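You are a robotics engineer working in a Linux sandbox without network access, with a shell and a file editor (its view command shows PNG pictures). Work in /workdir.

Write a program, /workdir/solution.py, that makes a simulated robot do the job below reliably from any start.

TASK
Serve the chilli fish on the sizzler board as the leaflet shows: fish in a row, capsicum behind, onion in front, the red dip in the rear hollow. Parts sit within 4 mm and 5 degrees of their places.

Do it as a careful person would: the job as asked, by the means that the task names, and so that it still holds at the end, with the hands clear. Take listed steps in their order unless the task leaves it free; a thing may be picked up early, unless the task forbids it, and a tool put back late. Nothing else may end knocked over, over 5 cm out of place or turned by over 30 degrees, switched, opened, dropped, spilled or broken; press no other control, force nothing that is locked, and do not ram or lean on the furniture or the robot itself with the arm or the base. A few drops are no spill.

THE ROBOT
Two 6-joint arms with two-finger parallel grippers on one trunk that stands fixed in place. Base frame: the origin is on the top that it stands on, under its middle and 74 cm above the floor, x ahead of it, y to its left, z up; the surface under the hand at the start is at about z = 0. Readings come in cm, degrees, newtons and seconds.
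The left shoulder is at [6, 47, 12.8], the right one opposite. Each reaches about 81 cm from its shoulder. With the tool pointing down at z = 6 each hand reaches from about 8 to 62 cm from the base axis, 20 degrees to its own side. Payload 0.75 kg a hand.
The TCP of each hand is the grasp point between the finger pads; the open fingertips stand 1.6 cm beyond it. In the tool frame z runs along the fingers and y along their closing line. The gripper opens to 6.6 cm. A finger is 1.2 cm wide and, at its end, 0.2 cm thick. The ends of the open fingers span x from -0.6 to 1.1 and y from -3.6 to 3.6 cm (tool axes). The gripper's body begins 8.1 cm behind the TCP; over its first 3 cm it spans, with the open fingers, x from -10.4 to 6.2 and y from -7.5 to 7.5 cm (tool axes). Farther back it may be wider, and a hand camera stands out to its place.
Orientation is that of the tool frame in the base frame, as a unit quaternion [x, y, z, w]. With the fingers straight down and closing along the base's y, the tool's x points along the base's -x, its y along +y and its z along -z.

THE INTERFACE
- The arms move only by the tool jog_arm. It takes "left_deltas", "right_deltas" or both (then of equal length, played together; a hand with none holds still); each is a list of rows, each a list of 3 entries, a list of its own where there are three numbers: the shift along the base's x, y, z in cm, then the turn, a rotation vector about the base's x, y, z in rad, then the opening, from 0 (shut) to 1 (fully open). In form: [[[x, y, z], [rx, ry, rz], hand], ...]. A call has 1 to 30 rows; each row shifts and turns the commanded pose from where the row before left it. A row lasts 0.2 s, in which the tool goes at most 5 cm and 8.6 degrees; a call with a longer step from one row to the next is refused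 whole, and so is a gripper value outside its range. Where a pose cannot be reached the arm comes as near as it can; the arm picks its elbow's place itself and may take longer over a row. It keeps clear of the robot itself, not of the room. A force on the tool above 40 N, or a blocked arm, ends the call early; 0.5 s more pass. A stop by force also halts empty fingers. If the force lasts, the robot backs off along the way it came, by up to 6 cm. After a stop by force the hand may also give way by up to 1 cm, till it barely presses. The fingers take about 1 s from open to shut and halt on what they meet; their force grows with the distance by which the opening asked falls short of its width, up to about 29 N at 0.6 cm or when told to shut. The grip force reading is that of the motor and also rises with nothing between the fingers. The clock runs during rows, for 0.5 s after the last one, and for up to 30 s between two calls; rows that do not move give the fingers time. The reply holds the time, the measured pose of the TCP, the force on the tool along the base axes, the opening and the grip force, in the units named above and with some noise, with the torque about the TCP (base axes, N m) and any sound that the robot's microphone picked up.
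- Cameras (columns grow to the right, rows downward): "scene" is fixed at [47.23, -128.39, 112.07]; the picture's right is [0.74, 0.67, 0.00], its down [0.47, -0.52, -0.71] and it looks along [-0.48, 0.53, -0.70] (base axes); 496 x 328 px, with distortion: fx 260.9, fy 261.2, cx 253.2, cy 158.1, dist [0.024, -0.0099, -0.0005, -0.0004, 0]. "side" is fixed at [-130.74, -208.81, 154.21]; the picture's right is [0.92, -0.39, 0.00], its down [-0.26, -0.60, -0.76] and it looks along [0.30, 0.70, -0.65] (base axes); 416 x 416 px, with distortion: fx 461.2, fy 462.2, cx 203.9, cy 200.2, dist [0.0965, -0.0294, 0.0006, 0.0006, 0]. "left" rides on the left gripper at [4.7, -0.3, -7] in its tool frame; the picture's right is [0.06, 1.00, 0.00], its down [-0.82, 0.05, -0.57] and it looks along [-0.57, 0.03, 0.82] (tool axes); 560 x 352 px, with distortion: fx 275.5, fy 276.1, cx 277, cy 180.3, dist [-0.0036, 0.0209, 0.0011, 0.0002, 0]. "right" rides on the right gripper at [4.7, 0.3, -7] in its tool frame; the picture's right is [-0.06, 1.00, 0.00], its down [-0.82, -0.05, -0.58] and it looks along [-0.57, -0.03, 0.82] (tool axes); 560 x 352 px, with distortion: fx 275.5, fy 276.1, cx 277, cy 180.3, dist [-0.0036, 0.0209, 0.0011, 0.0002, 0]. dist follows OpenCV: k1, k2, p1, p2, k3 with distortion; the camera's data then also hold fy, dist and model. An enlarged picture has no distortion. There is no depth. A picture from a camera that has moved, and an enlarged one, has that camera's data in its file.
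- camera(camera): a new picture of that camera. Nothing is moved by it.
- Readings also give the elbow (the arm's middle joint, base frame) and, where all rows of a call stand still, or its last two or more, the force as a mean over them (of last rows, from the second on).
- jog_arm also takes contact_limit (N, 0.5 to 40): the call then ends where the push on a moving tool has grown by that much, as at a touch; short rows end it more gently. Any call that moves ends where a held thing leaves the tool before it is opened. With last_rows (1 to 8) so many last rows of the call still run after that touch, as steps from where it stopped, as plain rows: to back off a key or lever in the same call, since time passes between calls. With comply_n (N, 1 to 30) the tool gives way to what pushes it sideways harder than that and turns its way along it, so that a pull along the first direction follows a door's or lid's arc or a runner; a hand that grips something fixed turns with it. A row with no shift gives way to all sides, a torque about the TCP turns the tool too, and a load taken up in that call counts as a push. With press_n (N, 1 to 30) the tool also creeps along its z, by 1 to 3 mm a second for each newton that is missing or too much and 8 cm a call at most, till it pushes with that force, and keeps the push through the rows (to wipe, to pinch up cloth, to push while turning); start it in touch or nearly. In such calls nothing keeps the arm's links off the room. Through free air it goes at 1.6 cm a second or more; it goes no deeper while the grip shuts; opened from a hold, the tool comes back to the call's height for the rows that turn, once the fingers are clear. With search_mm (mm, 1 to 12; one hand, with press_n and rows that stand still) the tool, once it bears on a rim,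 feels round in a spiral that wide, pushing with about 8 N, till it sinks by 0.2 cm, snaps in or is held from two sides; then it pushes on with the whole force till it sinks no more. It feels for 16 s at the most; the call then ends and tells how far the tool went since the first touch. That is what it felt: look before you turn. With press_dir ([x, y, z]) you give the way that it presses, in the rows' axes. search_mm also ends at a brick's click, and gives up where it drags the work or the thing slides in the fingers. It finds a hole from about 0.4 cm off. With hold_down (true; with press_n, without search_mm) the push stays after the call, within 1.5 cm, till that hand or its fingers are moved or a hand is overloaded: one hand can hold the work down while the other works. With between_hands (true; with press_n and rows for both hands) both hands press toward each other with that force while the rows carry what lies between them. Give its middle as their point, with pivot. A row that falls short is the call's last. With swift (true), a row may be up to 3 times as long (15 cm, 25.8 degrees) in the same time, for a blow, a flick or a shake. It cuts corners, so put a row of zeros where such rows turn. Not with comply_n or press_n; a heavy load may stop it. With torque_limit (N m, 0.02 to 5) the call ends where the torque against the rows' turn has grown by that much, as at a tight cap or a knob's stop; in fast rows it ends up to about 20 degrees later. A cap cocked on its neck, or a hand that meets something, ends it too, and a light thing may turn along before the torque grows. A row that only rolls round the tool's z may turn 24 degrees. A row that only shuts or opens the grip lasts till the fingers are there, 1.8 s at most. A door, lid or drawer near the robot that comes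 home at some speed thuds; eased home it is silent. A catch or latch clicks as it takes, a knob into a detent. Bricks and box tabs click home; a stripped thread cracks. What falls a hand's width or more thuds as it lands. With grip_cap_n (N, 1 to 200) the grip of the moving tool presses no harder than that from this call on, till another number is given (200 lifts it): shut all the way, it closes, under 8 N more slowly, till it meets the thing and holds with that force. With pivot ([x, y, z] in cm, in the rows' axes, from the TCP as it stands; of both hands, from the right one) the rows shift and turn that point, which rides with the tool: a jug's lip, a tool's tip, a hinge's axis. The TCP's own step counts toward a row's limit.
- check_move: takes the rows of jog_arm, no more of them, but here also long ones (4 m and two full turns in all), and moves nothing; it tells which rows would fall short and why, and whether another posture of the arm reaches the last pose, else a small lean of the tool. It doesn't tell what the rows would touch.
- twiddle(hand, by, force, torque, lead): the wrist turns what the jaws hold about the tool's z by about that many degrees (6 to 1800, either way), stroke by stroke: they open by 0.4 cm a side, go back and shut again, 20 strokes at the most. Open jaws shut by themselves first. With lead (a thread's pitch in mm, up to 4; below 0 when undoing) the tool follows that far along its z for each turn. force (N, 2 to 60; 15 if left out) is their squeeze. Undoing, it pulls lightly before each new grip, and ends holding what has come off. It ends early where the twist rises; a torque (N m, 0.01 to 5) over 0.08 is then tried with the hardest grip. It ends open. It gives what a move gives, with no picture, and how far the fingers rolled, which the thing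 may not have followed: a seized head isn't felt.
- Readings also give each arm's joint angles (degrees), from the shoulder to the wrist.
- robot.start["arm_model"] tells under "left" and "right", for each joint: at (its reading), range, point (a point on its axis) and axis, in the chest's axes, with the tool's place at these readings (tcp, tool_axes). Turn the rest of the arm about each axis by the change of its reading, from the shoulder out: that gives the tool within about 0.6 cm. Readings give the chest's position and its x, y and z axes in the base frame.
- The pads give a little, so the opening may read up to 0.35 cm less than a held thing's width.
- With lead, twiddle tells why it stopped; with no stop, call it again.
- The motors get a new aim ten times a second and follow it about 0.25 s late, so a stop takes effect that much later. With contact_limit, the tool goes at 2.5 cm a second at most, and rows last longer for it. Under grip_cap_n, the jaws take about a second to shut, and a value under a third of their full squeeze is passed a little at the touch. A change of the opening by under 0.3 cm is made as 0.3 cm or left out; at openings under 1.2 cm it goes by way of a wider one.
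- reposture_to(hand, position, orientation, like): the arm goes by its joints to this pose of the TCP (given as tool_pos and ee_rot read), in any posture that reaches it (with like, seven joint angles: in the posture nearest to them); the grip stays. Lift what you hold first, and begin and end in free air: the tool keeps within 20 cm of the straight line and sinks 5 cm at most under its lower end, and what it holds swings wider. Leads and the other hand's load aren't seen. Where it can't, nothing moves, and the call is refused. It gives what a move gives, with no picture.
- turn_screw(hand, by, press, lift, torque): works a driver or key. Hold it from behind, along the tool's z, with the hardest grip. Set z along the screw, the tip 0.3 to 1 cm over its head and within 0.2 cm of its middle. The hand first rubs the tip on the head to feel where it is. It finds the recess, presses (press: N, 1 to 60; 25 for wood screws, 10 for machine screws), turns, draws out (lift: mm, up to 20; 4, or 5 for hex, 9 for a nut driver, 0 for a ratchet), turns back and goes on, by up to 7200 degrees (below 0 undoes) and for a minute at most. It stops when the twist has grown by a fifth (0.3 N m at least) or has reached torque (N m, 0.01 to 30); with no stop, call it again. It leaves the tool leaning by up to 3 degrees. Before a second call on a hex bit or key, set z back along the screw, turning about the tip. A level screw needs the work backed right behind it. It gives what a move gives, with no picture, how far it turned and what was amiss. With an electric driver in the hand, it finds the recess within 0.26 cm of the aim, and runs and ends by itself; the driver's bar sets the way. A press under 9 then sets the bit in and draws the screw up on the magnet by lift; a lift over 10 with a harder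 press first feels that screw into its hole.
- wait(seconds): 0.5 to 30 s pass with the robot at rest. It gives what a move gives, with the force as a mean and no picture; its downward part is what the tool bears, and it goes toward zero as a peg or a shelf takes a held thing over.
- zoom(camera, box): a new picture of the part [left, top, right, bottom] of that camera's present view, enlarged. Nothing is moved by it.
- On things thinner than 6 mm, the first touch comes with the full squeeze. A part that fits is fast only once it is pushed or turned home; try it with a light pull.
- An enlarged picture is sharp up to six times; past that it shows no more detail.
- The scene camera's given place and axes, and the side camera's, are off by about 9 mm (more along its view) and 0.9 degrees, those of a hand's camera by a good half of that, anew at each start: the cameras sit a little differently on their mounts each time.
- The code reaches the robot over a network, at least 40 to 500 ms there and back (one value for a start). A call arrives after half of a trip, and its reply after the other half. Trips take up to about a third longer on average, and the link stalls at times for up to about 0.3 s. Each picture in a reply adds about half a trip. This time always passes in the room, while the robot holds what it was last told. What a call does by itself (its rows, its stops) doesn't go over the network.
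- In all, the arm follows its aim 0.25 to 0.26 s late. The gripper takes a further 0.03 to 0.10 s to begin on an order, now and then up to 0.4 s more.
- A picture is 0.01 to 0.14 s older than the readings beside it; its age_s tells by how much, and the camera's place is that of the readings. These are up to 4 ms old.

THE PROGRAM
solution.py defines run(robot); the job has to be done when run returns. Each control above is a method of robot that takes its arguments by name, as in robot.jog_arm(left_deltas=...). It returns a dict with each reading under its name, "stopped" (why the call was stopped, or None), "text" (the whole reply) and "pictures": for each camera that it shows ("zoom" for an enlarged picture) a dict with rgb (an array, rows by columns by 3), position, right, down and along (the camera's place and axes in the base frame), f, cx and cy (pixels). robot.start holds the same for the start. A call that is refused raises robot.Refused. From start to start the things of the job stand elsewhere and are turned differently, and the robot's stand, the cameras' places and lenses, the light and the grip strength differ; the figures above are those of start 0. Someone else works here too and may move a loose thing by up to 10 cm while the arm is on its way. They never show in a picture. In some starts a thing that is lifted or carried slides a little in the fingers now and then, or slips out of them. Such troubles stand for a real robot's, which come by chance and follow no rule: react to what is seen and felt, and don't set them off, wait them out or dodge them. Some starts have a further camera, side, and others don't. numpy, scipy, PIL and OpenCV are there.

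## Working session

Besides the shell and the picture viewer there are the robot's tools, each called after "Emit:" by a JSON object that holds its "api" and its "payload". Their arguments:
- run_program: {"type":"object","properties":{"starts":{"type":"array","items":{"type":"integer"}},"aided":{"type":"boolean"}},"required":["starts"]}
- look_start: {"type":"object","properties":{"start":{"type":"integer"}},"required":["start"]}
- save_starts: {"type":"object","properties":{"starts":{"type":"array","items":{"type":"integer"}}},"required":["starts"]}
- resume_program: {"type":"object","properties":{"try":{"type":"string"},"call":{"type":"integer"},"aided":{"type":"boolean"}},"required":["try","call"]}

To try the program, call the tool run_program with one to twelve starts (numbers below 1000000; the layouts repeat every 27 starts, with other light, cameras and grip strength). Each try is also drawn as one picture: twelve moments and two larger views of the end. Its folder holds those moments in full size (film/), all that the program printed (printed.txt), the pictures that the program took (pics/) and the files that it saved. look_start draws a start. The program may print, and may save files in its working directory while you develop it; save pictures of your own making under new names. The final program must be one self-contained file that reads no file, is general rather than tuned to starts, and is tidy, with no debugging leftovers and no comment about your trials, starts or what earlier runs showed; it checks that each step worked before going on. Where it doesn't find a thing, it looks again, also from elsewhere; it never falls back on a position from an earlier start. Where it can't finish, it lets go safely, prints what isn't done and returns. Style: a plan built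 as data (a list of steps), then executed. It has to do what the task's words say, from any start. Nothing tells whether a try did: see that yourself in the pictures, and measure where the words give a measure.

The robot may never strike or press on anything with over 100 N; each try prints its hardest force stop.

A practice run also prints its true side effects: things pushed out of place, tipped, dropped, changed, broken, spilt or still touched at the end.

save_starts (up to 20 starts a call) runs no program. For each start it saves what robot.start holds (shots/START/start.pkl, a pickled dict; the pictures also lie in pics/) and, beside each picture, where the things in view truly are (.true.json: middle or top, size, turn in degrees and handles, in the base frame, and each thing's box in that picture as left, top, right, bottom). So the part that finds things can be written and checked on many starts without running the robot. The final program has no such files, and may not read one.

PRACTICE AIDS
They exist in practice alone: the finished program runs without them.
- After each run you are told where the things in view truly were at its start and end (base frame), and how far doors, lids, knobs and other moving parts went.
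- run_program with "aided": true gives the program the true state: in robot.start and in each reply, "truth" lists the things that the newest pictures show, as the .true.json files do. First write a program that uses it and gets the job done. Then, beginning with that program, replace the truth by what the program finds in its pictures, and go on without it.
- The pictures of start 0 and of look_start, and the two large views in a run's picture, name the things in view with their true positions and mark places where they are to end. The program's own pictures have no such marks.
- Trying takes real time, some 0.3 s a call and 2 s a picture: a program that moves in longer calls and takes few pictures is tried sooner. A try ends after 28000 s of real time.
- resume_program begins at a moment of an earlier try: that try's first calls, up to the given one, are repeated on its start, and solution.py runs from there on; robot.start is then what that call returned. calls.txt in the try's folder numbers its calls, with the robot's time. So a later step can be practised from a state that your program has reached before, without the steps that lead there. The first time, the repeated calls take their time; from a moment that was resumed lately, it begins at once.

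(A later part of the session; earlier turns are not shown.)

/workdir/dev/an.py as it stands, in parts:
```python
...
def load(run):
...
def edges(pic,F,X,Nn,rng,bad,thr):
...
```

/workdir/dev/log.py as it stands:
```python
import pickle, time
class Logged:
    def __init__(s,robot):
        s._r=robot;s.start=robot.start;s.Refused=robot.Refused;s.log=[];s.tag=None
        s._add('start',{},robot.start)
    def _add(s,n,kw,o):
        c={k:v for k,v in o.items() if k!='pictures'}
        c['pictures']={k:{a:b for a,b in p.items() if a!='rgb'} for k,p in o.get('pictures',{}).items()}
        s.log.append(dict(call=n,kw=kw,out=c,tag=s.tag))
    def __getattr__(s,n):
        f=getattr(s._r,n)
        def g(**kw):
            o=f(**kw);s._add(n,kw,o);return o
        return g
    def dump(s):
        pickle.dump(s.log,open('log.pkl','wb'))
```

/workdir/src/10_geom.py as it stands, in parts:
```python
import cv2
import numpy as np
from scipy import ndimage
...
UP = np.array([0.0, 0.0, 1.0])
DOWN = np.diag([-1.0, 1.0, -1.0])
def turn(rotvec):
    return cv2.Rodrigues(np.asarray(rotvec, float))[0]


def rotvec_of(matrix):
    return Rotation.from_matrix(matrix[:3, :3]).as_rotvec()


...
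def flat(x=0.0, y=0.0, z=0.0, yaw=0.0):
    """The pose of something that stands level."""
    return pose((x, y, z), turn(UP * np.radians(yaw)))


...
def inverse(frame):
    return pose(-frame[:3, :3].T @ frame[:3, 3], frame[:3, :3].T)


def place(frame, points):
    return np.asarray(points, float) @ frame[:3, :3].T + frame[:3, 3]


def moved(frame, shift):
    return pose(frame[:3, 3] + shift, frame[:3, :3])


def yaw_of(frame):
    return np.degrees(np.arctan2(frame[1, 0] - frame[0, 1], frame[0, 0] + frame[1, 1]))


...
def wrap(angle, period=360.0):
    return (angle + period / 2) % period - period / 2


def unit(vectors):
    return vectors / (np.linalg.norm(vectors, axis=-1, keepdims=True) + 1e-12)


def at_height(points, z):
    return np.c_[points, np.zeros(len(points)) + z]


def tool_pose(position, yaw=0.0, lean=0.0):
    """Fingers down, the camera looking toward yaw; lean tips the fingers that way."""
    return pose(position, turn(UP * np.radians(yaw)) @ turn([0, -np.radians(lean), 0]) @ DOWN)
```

```bash
cd /workdir; cat > src/20_arm.py <<'E'
# ------------------------------------------------------------------ the arms

JOINTS = [0, 1, 3, 4, 5, 6]
DEAD_BAND = np.radians([0.12, 0.95, 0.42, 0.08, 0.12, 0.15])
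FULL_GAP = 6.6
STILL = [[0, 0, 0], [0, 0, 0]]


class Trouble(Exception):
    """A step did not work; the message says why."""


def offset(frame, goal):
    """Shift and rotation vector from one pose to another, along the base axes."""
    return np.r_[goal[:3, 3] - frame[:3, 3], cv2.Rodrigues(goal[:3, :3] @ frame[:3, :3].T)[0].ravel()]


def camera_pose(picture):
    axes = np.transpose([picture["right"], picture["down"], picture["along"]])
    return pose(picture["position"], Rotation.from_matrix(axes).as_matrix())


class Arm:
    """One arm. Its joint angles q and its pose are the readings corrected by the calibrated bias."""

    def __init__(self, robot, side):
        self.robot, self.side = robot, side
        self.sign = 1 if side == "left" else -1
        model = robot.start["arm_model"][side]
        chest = np.array(robot.start["chest position"], float)
        self.rest = np.radians(model["at"])[JOINTS]
        self.range = np.radians(model["range"])[JOINTS]
        self.points = np.array(model["point"])[JOINTS] + chest
        self.axes = unit(np.array(model["axis"], float)[JOINTS])
        self.tool = pose(model["tcp"] + chest, Rotation.from_matrix(np.transpose(model["tool_axes"])).as_matrix())
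        self.shoulder = self.points[1]
        self.bias = np.zeros(6)
        self.lag = np.zeros(6)
        self.grip = 1.0
        self.read(robot.start)
        self.given_mount = inverse(self.pose) @ camera_pose(robot.start["pictures"][side])
        self.mount = self.given_mount

    def forward(self, q):
        """The tool's pose, and a point and the axis of each joint."""
        frame, points, axes = np.eye(4), [], []
        for point, axis, angle in zip(self.points, self.axes, q - self.rest):
            points.append(frame[:3, :3] @ point + frame[:3, 3])
            axes.append(frame[:3, :3] @ axis)
            rotation = turn(axis * angle)
            frame = frame @ pose(point - rotation @ point, rotation)
        return frame @ self.tool, np.array(points), np.array(axes)

    def solve(self, goal, q, margin=0.07):
        """Joint angles for a pose, and whether they reach it clear of the joints' limits."""
        q = np.array(q, float)
        for _ in range(40):
            frame, points, axes = self.forward(q)
            error = offset(frame, goal) * [1, 1, 1, 20, 20, 20]
            if np.abs(error).max() < 1e-3:
                break
            jacobian = np.vstack([np.cross(axes, frame[:3, 3] - points).T, 20 * axes.T])
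            step = np.linalg.solve(jacobian.T @ jacobian + 0.05 * np.eye(6), jacobian.T @ error)
            q += step * min(1, 0.3 / np.abs(step).max())
        room = np.minimum(q - self.range[:, 0], self.range[:, 1] - q) - margin * np.array([1, 1, 3, 1, 1, 1])
        return q, room.min() > 0 and np.abs(error).max() < 0.01

    def bearing(self, position):
        return np.degrees(np.arctan2(position[1] - self.shoulder[1], position[0] - self.shoulder[0]))

    def heading(self, frame):
        """The tool's yaw, counted the way round that the wrist can turn."""
        bearing = self.bearing(frame[:3, 3])
        return bearing + wrap(yaw_of(frame @ pose(rotation=DOWN)) - bearing)

    def reaches(self, goal):
        bearing = self.bearing(goal[:3, 3])
        roll = self.sign * (self.heading(goal) - bearing)
        return self.solve(goal, np.radians([-self.sign * bearing, 20, 80, 0, 80, roll]), 0.12)[1]

    def read(self, reply):
        side = self.side
        read = pose(reply[side + "_tool_pos"], Rotation.from_quat(reply[side + "_ee_rot"]).as_matrix())
        self.reading = self.solve(read, np.radians(reply[side + "_joint angles"])[JOINTS])[0]
        self.gap = reply[side + "_finger_gap"]
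        self.force = np.array(reply[side + "_contact_force"])
        self.reply = reply

    @property
    def q(self):
        return self.reading + self.bias

    @property
    def pose(self):
        return self.forward(self.q)[0]

    def path(self, goal, step):
        """Joint angles along the straight way to a pose, or None if it leaves the arm's reach."""
        ends = self.pose, goal
        spots = [frame[:3, 3] for frame in ends]
        yaws = [self.heading(frame) for frame in ends]
        leans = [rotvec_of(frame[:3, :3] @ tool_pose(UP, yaw)[:3, :3].T) for frame, yaw in zip(ends, yaws)]
        angle = abs(yaws[1] - yaws[0]) + np.degrees(np.linalg.norm(leans[1] - leans[0]))
        count = int(np.ceil(max(np.linalg.norm(spots[1] - spots[0]) / step, angle / min(6.0, 4 * step), 1)))
        q, result = self.q, []
        for share in np.arange(1, count + 1) / count:
            spot, yaw, lean = (a + share * (b - a) for a, b in (spots, yaws, leans))
            q, reached = self.solve(pose(spot, turn(lean) @ tool_pose(UP, yaw)[:3, :3]), q, 0.01)
            if not reached:
                return None
            result.append(q)
        return result

    def send(self, rows, **options):
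        reply = self.robot.jog_arm(**{self.side + "_deltas": rows}, **options)
        self.read(reply)
        return reply["stopped"]

    def follow(self, path, **options):
        """Plays a joint path, leading each joint by its friction. Tells why it was stopped, if it was."""
        before, lag = self.reading, self.lag
        aim, rows = before + lag, []
        for q in np.array(path) - self.bias:
            push = np.clip((q - before) / np.radians(0.08), -1, 1)
            lag = lag + np.abs(push) * (np.sign(push) * DEAD_BAND - lag)
            step = offset(self.forward(aim)[0], self.forward(q + lag)[0])
            pieces = int(max(np.linalg.norm(step[:3]) / 4.8, np.linalg.norm(step[3:]) / 0.145)) + 1
            rows += [[list(step[:3] / pieces), list(step[3:] / pieces), self.grip]] * pieces
            aim, before = q + lag, q
        rows.append(STILL + [self.grip])
        stopped = None
        while rows and not stopped:
            stopped = self.send(rows[:30], **options)
            rows = rows[30:]
        self.lag = np.zeros(6) if stopped else np.clip(aim - self.reading, -DEAD_BAND, DEAD_BAND)
        return stopped

    def go(self, goal, step=3.0, within=None, tries=6):
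        """Moves straight to a pose, by step cm a row; with within, goes on till it is that near."""
        for _ in range(tries):
            path = self.path(goal, step)
            if path is None:
                raise Trouble("a pose is out of the %s arm's reach" % self.side)
            stopped = self.follow(path)
            if stopped:
                raise Trouble("the %s arm was stopped (%s)" % (self.side, stopped))
            if within is None or np.abs(offset(self.pose, goal) * [1, 1, 1, 8, 8, 8]).max() < within:
                return

    def set_gap(self, gap, **options):
        self.grip = float(np.clip(gap / FULL_GAP, 0, 1))
        self.send([STILL + [self.grip]] * 2, **options)

    def look(self):
        return View(self.robot.camera(camera=self.side)["pictures"][self.side], self)


E
cat > src/30_view.py <<'E'
# ------------------------------------------------------------------ pictures

# One shut finger in the tool frame: up its outer edge, the tip's corners, up its inner edge.
FINGER = np.array([[1.595, 1.715, -2.027], [0.916, 0.1, 1.473], [0.916, 0, 1.473],
                   [-0.073, 0, 1.473], [-2.318, 0.626, -4.527]])
KNUCKLE = np.array([[2.75, 0.15, -3.55], [2.75, 9.0, -3.55], [0.5, 9.0, -5.5], [0.5, 0.15, -5.5]])
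TIP = np.array([0.42, 0.0, 1.55])


def finger_points(points, gap, side):
    return (points + [0, gap / 2, 0]) * [1, side, 1]


def ramp(values, low, high):
    return np.clip((values - low) / (high - low), 0, 1)


def sample(image, pixels, outside=None):
    options = {"mode": "nearest"} if outside is None else {"cval": outside}
    return ndimage.map_coordinates(image, [pixels[..., 1], pixels[..., 0]], order=1, **options)


class View:
    """A hand camera's picture without distortion, with the camera's place and colour maps."""

    def __init__(self, picture, arm):
        self.arm, self.gap = arm, arm.gap
        self.focal, self.centre = picture["f"], np.array([picture["cx"], picture["cy"]])
        lens = np.array([[self.focal, 0, self.centre[0]], [0, picture.get("fy", self.focal), self.centre[1]], [0, 0, 1]])
        ideal = lens.copy()
        ideal[1, 1] = self.focal
        self.size = picture["rgb"].shape[1::-1]
        maps = cv2.initUndistortRectifyMap(lens, np.array(picture.get("dist", [0] * 5), float), None, ideal,
                                           self.size, cv2.CV_32FC1)
        rgb = cv2.remap(np.ascontiguousarray(picture["rgb"]), *maps, cv2.INTER_LINEAR, borderMode=cv2.BORDER_REPLICATE)
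        self.rgb = cv2.GaussianBlur(rgb.astype(np.float32), (0, 0), 0.8)
        red, green, blue = np.log(self.rgb + 8).transpose(2, 0, 1)
        self.warm = red - blue                                  # follows the colour of the light
        self.pink = red - green + 0.6 * (blue - green)          # hardly depends on it
        self.light = green
        self.reading = arm.solve(camera_pose(picture) @ inverse(arm.given_mount), arm.reading)[0]
        self.maps = {}
        self.update()

    def update(self):
        """Takes up the arm's present calibration."""
        self.tool = self.arm.forward(self.reading + self.arm.bias)[0]
        self.frame = self.tool @ self.arm.mount
        mask = np.zeros(self.size[::-1], np.uint8)
        for side in (1, -1):
            edge = self.project(place(self.tool, finger_points(FINGER, self.gap, side)))
            outline = [edge[1] + 9 * (edge[0] - edge[1]), *edge[1:4], edge[3] + 9 * (edge[4] - edge[3])]
            cv2.fillPoly(mask, [np.int32(outline)], 1)
            cv2.fillPoly(mask, [np.int32(self.project(place(self.tool, finger_points(KNUCKLE, self.gap, side))))], 1)
        self.hidden = cv2.dilate(mask, np.ones((7, 7), np.uint8)).astype(np.float32)

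    @property
    def eye(self):
        return self.frame[:3, 3]

    def local(self, points):
        return (points - self.eye) @ self.frame[:3, :3]

    def project(self, points):
        local = self.local(points)
        return local[..., :2] / np.maximum(local[..., 2:], 0.5) * self.focal + self.centre

    def ground(self, pixels, z):
        """Where the rays through pixels meet the level z."""
        flat_rays = (np.asarray(pixels, float) - self.centre) / self.focal
        rays = flat_rays @ self.frame[:3, :2].T + self.frame[:3, 2]
        return self.eye + rays * ((z - self.eye[2]) / np.minimum(rays[..., 2:], -0.02))

    def sees(self, points):
        return sample(self.hidden, self.project(points), 1) < 0.5

    def slope(self, points, normals):
        """How fast the pixels of points move along their normals as the points move."""
        local = self.local(points)
        depth = np.maximum(local[:, 2:], 0.5)
        rates = np.c_[normals, -(normals * local[:, :2]).sum(1, keepdims=True) / depth] * self.focal / depth
        return rates @ self.frame[:3, :3].T

    def normals(self, points, tangents):
        """Unit vectors in the picture across an edge: outward, for an outline that runs anticlockwise."""
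        along = unit(self.project(points + 0.01 * tangents) - self.project(points))
        return np.c_[-along[:, 1], along[:, 0]]

    def colour(self, name):
        if name not in self.maps:
            self.maps[name] = COLOURS[name](self).astype(np.float32)
        return self.maps[name]


def wood_map(view):
    """Warmer than the table top, which is what the palest part of a picture shows."""
    lit = (view.hidden < 0.5) & (view.light > np.log(50)) & (view.light < np.log(245)) & (np.abs(view.pink) < 0.2)
    pale = np.clip(np.percentile(view.warm[lit], 12), 0.1, 0.5) if lit.sum() > 500 else 0.3
    return ramp(view.warm, pale, pale + 0.45) * ramp(view.pink, -0.3, -0.15)


COLOURS = {
    "wood": wood_map,
    "dark": lambda view: ramp(-view.rgb.max(2), -140, 0) * 1.5,
}


def find_edges(view, field, points, normals, reach, blocked=None):
    """Seeks where a map falls off along the normals. Gives which points are in view, which were found, and where."""
    pixels = view.project(points)
    steps = np.arange(-reach - 1, reach + 1.01, 0.5)
    lines = pixels[:, None] + steps[:, None] * normals[:, None]
    covered = sample(view.hidden if blocked is None else blocked, lines, 1) > 0.05
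    fall = -np.gradient(sample(field, lines), axis=1) * 2
    fall[ndimage.maximum_filter1d(covered, 3, axis=1)] = 0
    best = (fall * (1 - 0.5 * np.abs(steps) / (reach + 1))).argmax(1)
    rows = np.arange(len(best))
    peak = fall[rows, best]
    weights = np.clip(fall - 0.5 * peak[:, None], 0, None) * (np.abs(steps - steps[best, None]) < 3)
    shift = (weights * steps).sum(1) / (weights.sum(1) + 1e-9)
    near_cover = ndimage.maximum_filter1d(covered, 7, axis=1)
    visible = ~near_cover[:, len(steps) // 2]
    found = (peak > 0.06) & ~near_cover[rows, best] & (best > 0) & (best < len(steps) - 1)
    return visible, found, pixels + shift[:, None] * normals


def robust_step(jacobian, errors, scale, prior_errors, prior_sigma):
    """One Gauss-Newton step that discounts pixel errors beyond scale and keeps near a prior."""
    weights = 1 / (1 + (errors / scale) ** 2) / max(scale, 1.5) ** 2
    stiffness = 1 / np.asarray(prior_sigma, float) ** 2
    normal = jacobian.T @ (jacobian * weights[:, None]) + np.diag(stiffness)
    return -np.linalg.solve(normal, jacobian.T @ (weights * errors) + stiffness * prior_errors)


E
cat > src/50_calib.py <<'E'
# ------------------------------------------------------------------ calibration

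def finger_edges(gap):
    points, tangents = [], []
    for side in (1, -1):
        corners = finger_points(FINGER, gap, side)
        for start, count, low, high in ((0, 20, 0, 0.96), (2, 6, 0.2, 0.8), (3, 24, 0.03, 1)):
            edge = corners[start + 1] - corners[start]
            points.append(corners[start] + np.linspace(low, high, count)[:, None] * edge)
            tangents.append(np.tile(edge * side, (count, 1)))
    return np.vstack(points), np.vstack(tangents)


def calibrate_mount(arm, views):
    """Finds how the camera sits on the hand from the fingers' edges. Tells what share of them fit."""
    points, tangents = finger_edges(views[0].gap)
    dark = np.min([view.colour("dark") for view in views], axis=0)
    view, nothing = copy.copy(views[0]), np.zeros_like(dark)
    view.frame = arm.given_mount
    normals, soft = view.normals(points, tangents), cv2.GaussianBlur(dark, (0, 0), 2)
    grid = np.arange(-1.2, 1.21, 0.15)
    shifts = np.stack(np.meshgrid(grid, grid, 1.4 * grid), -1).reshape(-1, 3)
    pixels = view.project(points - shifts[:, None])
    contrast = (sample(soft, pixels - 4 * normals) - sample(soft, pixels + 4 * normals)).sum(1)
    view.frame = moved(view.frame, shifts[contrast.argmax()])
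    for reach in (8, 5, 3, 3):
        normals = view.normals(points, tangents)
        visible, found, pixels = find_edges(view, dark, points, normals, reach, nothing)
        for _ in range(3):
            errors = ((view.project(points) - pixels) * normals).sum(1)[found]
            slope = view.slope(points, normals)[found]
            jacobian = -np.c_[slope, np.cross(points[found] - view.eye, slope)]
            step = robust_step(jacobian / 0.5, errors / 0.5, reach / 2, offset(arm.given_mount, view.frame),
                               [0.45] * 3 + [0.007] * 3)
            view.frame = shifted(view.frame, step)
    arm.mount = view.frame
    return (np.abs(errors) < 1).sum() / max(visible.sum(), 1)


def calibrate_joints(views, board):
    """Fits the arms' joint biases and the board's pose to the board's outline in all views."""
    arms = list({view.arm.side: view.arm for view in views}.values())
    sigma = np.r_[np.tile(np.radians([1.2, 0.7, 0.7, 3, 2, 4]), len(arms)), 5, 5, 0.3]
    for reach in (24, 24, 16, 10, 6, 4, 3):
        matches = [match_outline(BOARD, view, board, reach) for view in views]
        for _ in range(3):
            blocks, errors = [], []
            for view, match in zip(views, matches):
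                points = place(board, match.points)
                slope = view.slope(points, match.normals)
                _, joints, axes = view.arm.forward(view.reading + view.arm.bias)
                block = np.zeros((len(points), len(sigma)))
                column = 6 * arms.index(view.arm)
                block[:, column:column + 6] = -(np.cross(axes, points[:, None] - joints) * slope[:, None]).sum(2)
                block[:, -3:] = np.c_[slope[:, :2], np.cross(points - board[:3, 3], slope)[:, 2]]
                blocks.append(block)
                errors.append(((view.project(points) - match.pixels) * match.normals).sum(1))
            prior = np.r_[np.concatenate([arm.bias for arm in arms]), 0, 0, 0]
            step = robust_step(np.vstack(blocks), np.concatenate(errors), max(reach / 4, 1.0), prior, sigma)
            for arm, change in zip(arms, step[:-3].reshape(-1, 6)):
                arm.bias = arm.bias + change
            board = shifted(board, np.r_[step[-3:-1], 0, 0, 0, step[-1]])
            for view in views:
                view.update()
    shares = [(np.abs(error) < 2).sum() / max(match.expected, 1) for error, match in zip(errors, matches)]
    return board, shares


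E
cat > src/40_shapes.py <<'E'
# ------------------------------------------------------------------ shapes

def rounded_box(length, width, radius, spacing=0.5):
    """Points round a rounded rectangle, anticlockwise, and their tangents."""
    angles = np.linspace(0, np.pi / 2, 10)
    corners = [np.array([x * (length / 2 - radius), y * (width / 2 - radius)])
               + radius * np.c_[np.cos(angles + k * np.pi / 2), np.sin(angles + k * np.pi / 2)]
               for k, (x, y) in enumerate(((1, 1), (-1, 1), (-1, -1), (1, -1)))]
    return resample(np.vstack(corners), spacing)


def resample(polygon, spacing):
    closed = np.vstack([polygon, polygon[:1]])
    way = np.r_[0, np.cumsum(np.linalg.norm(np.diff(closed, axis=0), axis=1))]
    marks = np.arange(spacing / 2, way[-1], spacing)
    before, points, after = (np.transpose([np.interp((marks + shift) % way[-1], way, axis) for axis in closed.T])
                             for shift in (-0.1, 0, 0.1))
    return points, unit(after - before)


class Board:
    """Origin under its middle; x to the diner's right, y to the rear."""
    name = "board"
    length, width, height = 36.6, 22.0, 2.0
    rim, tangents = rounded_box(length, width, 1.3)

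    def outline(self, view, frame):
        outward = np.c_[self.tangents[:, 1], -self.tangents[:, 0]]
        facing = ((place(inverse(frame), view.eye)[:2] - self.rim) * outward).sum(1) > 0
        points = at_height(self.rim, np.where(facing, 0, self.height))
        return [("wood", points, view.normals(place(frame, points), at_height(self.tangents, 0) @ frame[:3, :3].T))]


BOARD = Board()
Match = collections.namedtuple("Match", "points normals pixels expected")


def match_outline(shape, view, frame, reach, blocked=None):
    """Pairs the outline of a shape at a pose with the edges that a view shows near it."""
    parts, expected = [], 0
    for colour, points, normals in shape.outline(view, frame):
        visible, found, pixels = find_edges(view, view.colour(colour), place(frame, points), normals, reach, blocked)
        parts.append((points[found], normals[found], pixels[found]))
        expected += visible.sum()
    return Match(*(np.concatenate(part) for part in zip(*parts)), expected)


class Plan:
    """A map of the table seen from above, pieced together from views."""
    cell = 0.4
    xs, ys = np.arange(4, 68, cell), np.arange(-72, 76, cell)

    def __init__(self, views, colour, z):
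        grid = np.stack([*np.meshgrid(self.xs, self.ys), np.full((len(self.ys), len(self.xs)), z)], -1)
        total, self.seen = np.zeros(grid.shape[:2]), np.zeros(grid.shape[:2])
        for view in views:
            pixels = view.project(grid)
            weight = (sample(view.hidden, pixels, 1) < 0.5) * np.clip(unit(view.eye - grid)[..., 2] - 0.4, 0, 1) ** 3
            total += weight * sample(view.colour(colour), pixels)
            self.seen += weight
        self.value = total / (self.seen + 1e-9)

    def find_box(self, length, width, yaws):
        """The level pose of the rectangle that the colour fills best, and how well it does."""
        votes = ((self.value - 0.5) * (self.seen > 1e-4)).astype(np.float32)
        half = int(np.hypot(length, width) / 2 / self.cell) + 6
        x, y = np.meshgrid(*[np.arange(-half, half + 1) * self.cell] * 2)
        best = -np.inf, None
        for yaw in yaws:
            local = np.abs(np.stack([x, y], -1) @ flat(yaw=yaw)[:2, :2]) - [length / 2, width / 2]
            beyond = local.max(-1)
            kernel = np.where(beyond < 0, 1, np.where(beyond < 1.6, -1, 0)).astype(np.float32)
            score = cv2.filter2D(votes, -1, kernel, borderType=cv2.BORDER_CONSTANT) / np.abs(kernel).sum() * 2
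            row, column = np.unravel_index(score.argmax(), score.shape)
            if score.max() > best[0]:
                best = score.max(), flat(self.xs[column], self.ys[row], 0, yaw)
        return best[1], best[0]


E
python3 - <<'E'
s=open('/workdir/src/10_geom.py').read()
s=s.replace("import cv2\n","import collections\nimport copy\n\nimport cv2\n",1)
s=s.replace('''def yaw_of(''','''def shifted(frame, step):
    """A pose moved by a shift and a rotation vector about its origin, both along the base axes."""
    return pose(frame[:3, 3] + step[:3], turn(step[3:]) @ frame[:3, :3])


def yaw_of(''')
open('/workdir/src/10_geom.py','w').write(s)
E
cat > dev/lib.py <<'E'
import glob,pickle,json,sys,time
for f in sorted(glob.glob('/workdir/src/[1-8]*.py')): exec(compile(open(f).read(),f,'exec'))
np.set_printoptions(precision=2,suppress=True,linewidth=170)
from an import load
class Fake:
    def __init__(s,start): s.start=start
def rgb(p): return dict(p,rgb=cv2.imread(p['file'])[...,::-1].copy())
def mkview(e,arms,h=None):
    h=h or e['kw']['camera'];a=arms[h];a.read(e.get('state',e['out']));P=e['out']['pictures'];v=View(rgb(P.get('zoom') or P[h]),a);v.file=(P.get('zoom') or P[h])['file'];v.tag=e['tag'];return v
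def mkarms(log):
    r=Fake(log[0]['out']);return {h:Arm(r,h) for h in('left','right')}
def img(v,gamma=.8): return (255*(np.clip(v.rgb[...,::-1],0,255)/255)**gamma).astype(np.uint8).copy()
def grid(ims,cols,out='pics/m.png',sc=1):
    h=max(i.shape[0] for i in ims);w=max(i.shape[1] for i in ims);M=np.zeros(((len(ims)+cols-1)//cols*h,cols*w,3),np.uint8)
    for k,i in enumerate(ims): M[k//cols*h:k//cols*h+i.shape[0],k%cols*w:k%cols*w+i.shape[1]]=i if i.ndim==3 else i[...,None]
    cv2.imwrite(out,cv2.resize(M,None,fx=sc,fy=sc,interpolation=cv2.INTER_AREA))
def dots(im,uv,c=(0,255,0),k=1):
    for p in uv:
        if abs(p).max()<5000: cv2.circle(im,(int(round((p[0]+.5)*k-.5)),int(round((p[1]+.5)*k-.5))),1 if k>1 else 0,c,-1)
E
cat > dev/a8.py <<'E'
from lib import *
MT=pickle.load(open('dev/mounts.pkl','rb'))[0];ims=[]
for s in (1,7,8,18):
    log=load(f'runs/008_start{s}');arms=mkarms(log);t=time.time()
    V=[mkview(log[0],arms,h) for h in arms]+[mkview(e,arms) for e in log if e['call']=='camera']
    if s==1: 
        for v in V[3:5]+V[-9:-8]: im=img(v);im[v.hidden>.5]//=2;ims.append(im)
    ims=[];F=V;V=[v for v in V if v.gap>6]
    for h,a in arms.items():
        r=calibrate_mount(a,[v for v in V if v.arm is a]);print(h,round(r,2),offset(a.mount,MT[s,h])*[1,1,1,57,57,57])
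    for v in F: v.update()
    b,sc=Plan(V,'wood',2).find_box(36.6,22,range(-120,-59,3));print(b[:2,3],yaw_of(b),sc)
    b,sh=calibrate_joints(V,b);print(s,b[:2,3],yaw_of(b),np.array(sh),[np.degrees(a.bias) for a in arms.values()],time.time()-t)
for v in F[3:5]+[f for f in F if f.arm.side=='left' and 2<f.gap<6]: 
    im=img(v,.5);im[cv2.Canny(np.uint8(v.hidden*255),50,100)>0]=(0,0,255);ims.append(im)
grid(ims,2)
E
python3 dev/a8.py
```

```text
left 1.0 [ 0.005  0.005 -0.014  0.017 -0.12   0.018]
right 1.0 [ 0.018  0.005 -0.043 -0.002 -0.149  0.029]
[34.4  4. ] -90.0 0.75616175
1 [33.477  3.099] -91.69193649181996 [1.    0.909 0.939 0.992 0.991 0.895 0.767 0.933 1.    1.    0.902 0.967 1.    0.987 0.89  1.    0.923 1.   ] [array([-1.137, -0.464,  0.286,  3.486,  0.122, -3.537]), array([ 0.294,  0.297, -0.071, -1.102,  0.047,  3.772])] 2.122340202331543
left 1.0 [ 0.018 -0.004 -0.025 -0.041 -0.153 -0.006]
right 1.0 [ 0.022  0.007 -0.022  0.052 -0.163  0.007]
[36.4 -1.6] -93.0 0.7895783
7 [35.637 -1.316] -92.1897069924976 [0.957 1.    1.    0.994 1.    1.    0.988 1.    1.    1.    1.    0.991 1.    0.913 0.993 1.    1.   ] [array([-0.649, -0.672,  0.826,  1.616,  0.532, -2.819]), array([-0.891, -0.24 ,  0.327,  2.504,  0.298, -2.755])] 1.804011344909668
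left 1.0 [ 0.022 -0.006 -0.031 -0.077 -0.142  0.003]
right 1.0 [ 0.025 -0.018 -0.025 -0.068 -0.177 -0.079]
[31.6 -2.8] -96.00000000000001 0.74486655
8 [29.854 -2.665] -92.03327914805281 [0.979 0.814 0.989 0.994 1.    1.    0.992 1.    1.    1.    1.    1.    1.054 0.945 0.933 0.95  0.889 1.    0.52  0.788] [array([-0.195, -0.684,  0.968,  0.405, -0.032, -1.298]), array([-1.904, -0.3  ,  0.106,  4.253,  1.814, -5.532])] 1.7481849193572998
left 1.0 [ 0.028 -0.012 -0.04  -0.072 -0.191 -0.046]
right 1.0 [ 0.005  0.028 -0.02   0.109 -0.082  0.112]
[35.2  6.8] -87.0 0.80551857
18 [34.689  7.66 ] -87.44172727051465 [1.    1.    0.94  1.    1.    1.    0.953 1.    1.    1.    0.947 0.978 0.987 1.    1.    1.    0.955 1.   ] [array([-0.492,  0.085, -0.175,  0.416,  1.842, -1.93 ]), array([ 1.129,  0.651, -0.63 , -3.216,  0.495, -1.651])] 1.7095444202423096
```

View /workdir/pics/m.png

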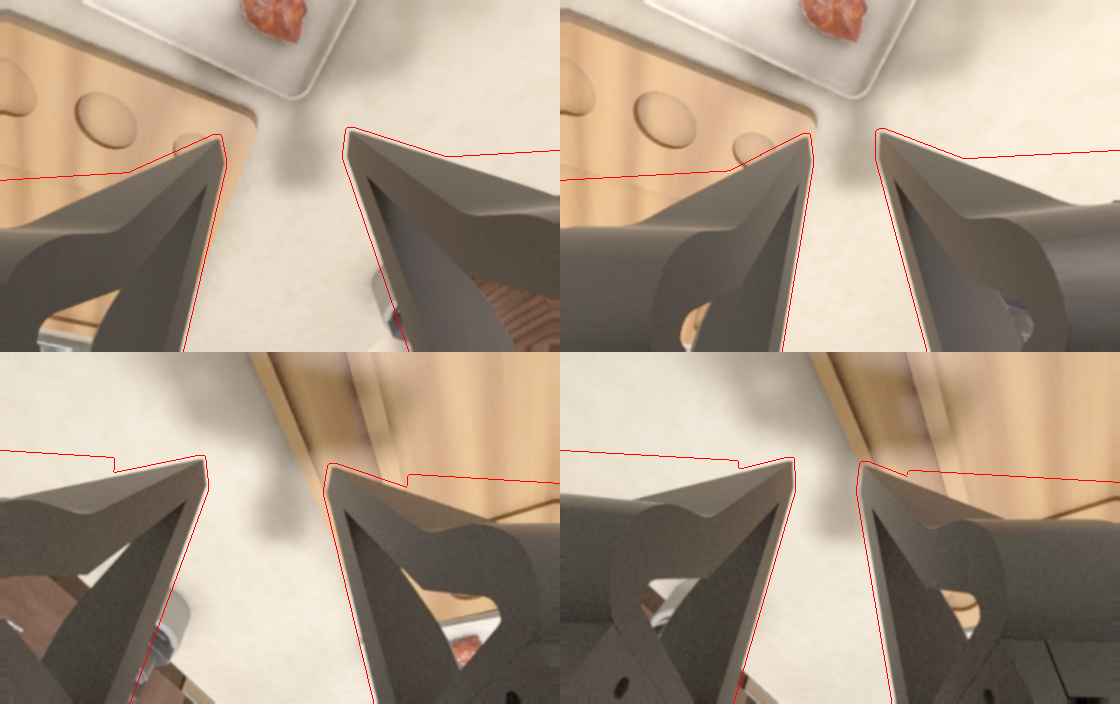

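```bash
cd /workdir; sed -i 's/^KNUCKLE = .*/KNUCKLE = np.array([[2.3, 0.15, -3.85], [2.3, 9.0, -3.85], [0.5, 9.0, -5.5], [0.5, 0.15, -5.5]])/' src/30_view.py
cat > dev/exp.py <<'E'
def note(*a):
    with open('notes.txt','a') as f: print(*a,file=f)
np.set_printoptions(precision=2,suppress=True,linewidth=170)
def truth(reply,name):
    return [t for t in reply['truth'] if name in t['name']]
def run(robot):
    robot=Logged(robot)
    try: main(robot)
    finally: robot.dump()
def park(a): a.go(tool_pose([26,a.sign*40,22],0))
def aimed(a,p,target):
    p=np.array(p,float)
    for k in range(12):
        d=target-p;yaw=np.degrees(np.arctan2(d[1],d[0]))
        lean=np.clip(np.degrees(np.arctan2(np.hypot(*d[:2])+4,-d[2]+7))-28,-12,15)
        g=tool_pose(p,yaw,lean)
        if a.reaches(g): return g
        p[:2]+=unit(a.shoulder[:2]-p[:2])*3
def setup(robot):
    L=Arm(robot,'left');R=Arm(robot,'right');V=[View(robot.start['pictures'][a.side],a) for a in(L,R)]
    robot.tag='survey'
    park(R)
    for a in(L,R):
        for y in(12,32,52):
            g=tool_pose([30 if y<20 else 34,a.sign*y,27],0,-6);a.go(g);V.append(a.look())
        park(a)
        note(a.side,calibrate_mount(a,[v for v in V if v.arm is a]))
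    for v in V: v.update()
    b,sc=Plan(V,'wood',2).find_box(36.6,22,range(-120,-59,3));note(b[:2,3],yaw_of(b),sc)
    robot.tag='calib'
    for a in(L,R):
        for x,y,z in[(-4,36,14),(2,28,24),(10,24,16),(0,10,14),(-14,6,13),(-12,18,25),(-18,24,13)]:
            g=aimed(a,[b[0,3]+x,b[1,3]+a.sign*y,z],b[:3,3]+[0,a.sign*4,2])
            if g is not None: a.go(g);V.append(a.look())
        park(a)
    b,sh=calibrate_joints(V,b);note(b[:2,3],yaw_of(b),np.array(sh),np.degrees(L.bias),np.degrees(R.bias))
    return L,R,b,V
def eye_at(a,t,dist,yaw,lean,off=17):
    R=tool_pose(UP,yaw,lean)[:3,:3];d=R@a.mount[:3,:3]@turn([np.radians(off),0,0])[:,2]
    return pose(np.array(t)-d*dist-R@a.mount[:3,3],R)
E
cat > dev/mk.sh <<'E'
#!/bin/bash
cd /workdir; cat src/[1-8]*.py dev/log.py dev/exp.py - > solution.py; python3 -m py_compile solution.py
E
chmod +x dev/mk.sh; dev/mk.sh <<'E'
def main(robot):
    L,R,b,V=setup(robot)
    def orbit(a,tag,t,specs,box=[170,20,390,158]):
        robot.tag=tag
        for yaw,lean,dist in specs:
            g=eye_at(a,t,dist,yaw,lean)
            if g[2,3]<6.5 or not a.reaches(g) or a.path(g,3) is None: note('skip',tag,yaw,lean,g[:3,3]);continue
            a.go(g);a.go(g);robot.zoom(camera=a.side,box=box)
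        p=a.pose;a.go(moved(p,UP*3))
    ys=list(range(-115,216,30))
    orbit(R,'fish',[27.4,-24,1.6],[(y,5,16) for y in ys]+[(y-15,40,21) for y in ys[::-1]]+[(y,-18,15) for y in(-90,50,130,200)])
    R.go(tool_pose([36,-26,14],30))
    orbit(R,'capsicum',[46.6,-28.6,.9],[(y,5,16) for y in range(-135,190,40)]+[(y,35,22) for y in range(100,-101,-40)]+[(y,-18,15) for y in(-90,0,90)])
    orbit(R,'onion',[47.5,-14.5,1.3],[(y,5,16) for y in(80,20,-40)])
    orbit(R,'spoon',[47,-23.3,1],[(-90,0,20),(-90,35,26),(0,0,20),(90,0,20),(90,35,26)],[100,0,460,226])
    orbit(R,'spoon',[38,-23.3,1],[(90,35,26),(90,-15,20),(0,0,20),(-90,35,26)],[100,0,460,226])
    park(R)
    orbit(L,'lime',[28.7,43.4,1.5],[(0,0,17),(40,35,22),(90,40,22),(90,-15,17)])
    orbit(L,'soy',[38,43.3,2],[(90,-15,19),(90,0,19),(90,40,24)])
    orbit(L,'chilli',[47,43.3,2],[(90,40,24),(90,0,19),(140,0,19),(0,0,19)])
    orbit(L,'dish',[26,54.8,2],[(0,0,17),(-30,40,24),(90,40,24),(-90,40,24),(-90,0,18)],[100,0,460,226])
    orbit(L,'dish',[37.3,54.8,1],[(-90,-20,26),(-90,0,26),(0,-15,28),(90,-20,26),(90,0,26),(140,-20,26),(45,0,24)],[100,0,460,226])
    park(L)
    orbit(L,'hollow',[35.7,3.2,2],[(-30,0,20),(-90,-10,22),(-90,30,24),(-130,20,22)],[100,0,460,226])
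    orbit(L,'recess',[35,28,2],[(-130,0,20),(90,0,20),(90,30,24),(0,20,22)],[100,0,460,226])
E
```

```text
(no output)
```

Emit:
{"api": "run_program", "payload": {"starts": [25], "aided": true}}

```text
start 25: the program ran to its end; ended at 462 s after 310 calls; force stops 0; side effects: none; picture: runs/009_start25/film.png
truly, at the start (base frame, cm): wooden sizzler board middle [35.7, 17.0, 1.0], turned -88.0 degrees; black sizzler dish middle [37.3, 54.8, 1.4], turned 0.0 degrees; glazed chilli fish piece middle [27.0, -8.3, 1.6], turned -10.0 degrees; glazed chilli fish piece middle [27.2, -14.7, 1.6], turned 15.0 degrees; glazed chilli fish piece middle [27.4, -24.0, 1.6], turned -64.0 degrees; glazed chilli fish piece middle [39.9, -9.3, 1.6], turned 93.0 degrees; glazed chilli fish piece middle [34.5, -15.0, 1.6], turned -5.0 degrees; capsicum chunk middle [46.8, -7.5, 1.3], turned 38.0 degrees; capsicum chunk middle [46.6, -28.6, 0.9], turned -173.0 degrees; red onion chunk middle [41.2, -16.3, 1.3], turned 51.0 degrees; red onion chunk middle [47.5, -14.5, 1.3], turned -100.0 degrees; glass of chilli dip middle [47.0, 43.3, 2.1], turned -90.0 degrees; glass of soy dip middle [38.0, 43.3, 2.1], turned -90.0 degrees; lime half middle [28.7, 43.4, 1.5], turned -90.0 degrees; black handled serving spoon middle [42.0, -23.3, 1.1], turned -180.0 degrees; white food tray middle [37.5, -15.5, 0.7], turned -90.0 degrees
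truly, at the end (base frame, cm): wooden sizzler board middle [35.7, 17.0, 1.0], turned -88.0 degrees; black sizzler dish middle [37.3, 54.8, 1.4], turned 0.0 degrees; glazed chilli fish piece middle [27.0, -8.3, 1.6], turned -10.0 degrees; glazed chilli fish piece middle [27.2, -14.7, 1.6], turned 15.0 degrees; glazed chilli fish piece middle [27.4, -24.0, 1.6], turned -64.0 degrees; glazed chilli fish piece middle [39.9, -9.3, 1.6], turned 93.0 degrees; glazed chilli fish piece middle [34.5, -15.0, 1.6], turned -5.0 degrees; capsicum chunk middle [46.8, -7.5, 1.3], turned 38.0 degrees; capsicum chunk middle [46.6, -28.6, 0.9], turned -173.0 degrees; red onion chunk middle [41.2, -16.3, 1.3], turned 51.0 degrees; red onion chunk middle [47.5, -14.5, 1.3], turned -100.0 degrees; glass of chilli dip middle [47.0, 43.3, 2.1], turned -90.0 degrees; glass of soy dip middle [38.0, 43.3, 2.1], turned -90.0 degrees; lime half middle [28.7, 43.4, 1.5], turned -90.0 degrees; black handled serving spoon middle [42.0, -23.3, 1.1], turned -180.0 degrees; yellow napkin middle [36.1, -41.0, 0.6], its own corners [[28.7, -40.8, 0.1], [18.4, -50.4, 0.2], [37.1, -34.7, 0.2], [55.5, -34.3, 0.9]], 54% lying open
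```

```bash
cd /workdir; ls; ls runs dev src; cat runs/009_start25/notes.txt | head -60; ls runs/009_start25 | head; ls runs/009_start25/pics | wc -l
```

```text
__pycache__
dev
pics
runs
shots
solution.py
src
start0
tab.py
dev:
a1.py
a2.py
a3.py
a4.py
a5.py
a6.py
a7.py
a8.py
an.py
arm1.py
bad66.npy
base0.py
cams7.pkl
exp.py
kin0.py
lib.py
log.py
mk.sh
mont.py
mounts.pkl
rect.py
stitch.py

runs:
002_start1
004_start0
005_start0
006_start25
007_start25
008_start1
008_start18
008_start7
008_start8
009_start25

src:
10_geom.py
20_arm.py
30_view.py
40_shapes.py
50_calib.py
left 1.0
right 1.0
[35.2 17.2] -87.0 0.8320447
[35.61 16.76] -88.97920698128362 [1.   0.96 0.99 0.95 1.06 0.56 0.86 0.   0.94 1.   0.83 0.78 0.99 1.   0.99 1.   1.   0.98 0.97 0.83 0.96 1.  ] [ 0.73 -0.07  0.15 -0.52 -0.9  -1.  ] [-1.21 -0.06 -0.23  1.8   2.55  0.58]
skip fish 215 5 [ 28.46 -23.26   9.85]
skip fish 50 40 [ 20.87 -31.62  10.27]
skip fish -130 40 [ 33.93 -16.38  10.27]
skip capsicum -100 35 [ 48.46 -18.74  11.01]
skip spoon -90 35 [ 47.2  -10.07  13.51]
skip spoon -90 35 [ 38.2  -10.07  13.51]
skip hollow -90 -10 [35.54  2.67 17.02]
calls.txt
film
film.png
log.pkl
notes.txt
pics
printed.txt
solution.py
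212
```

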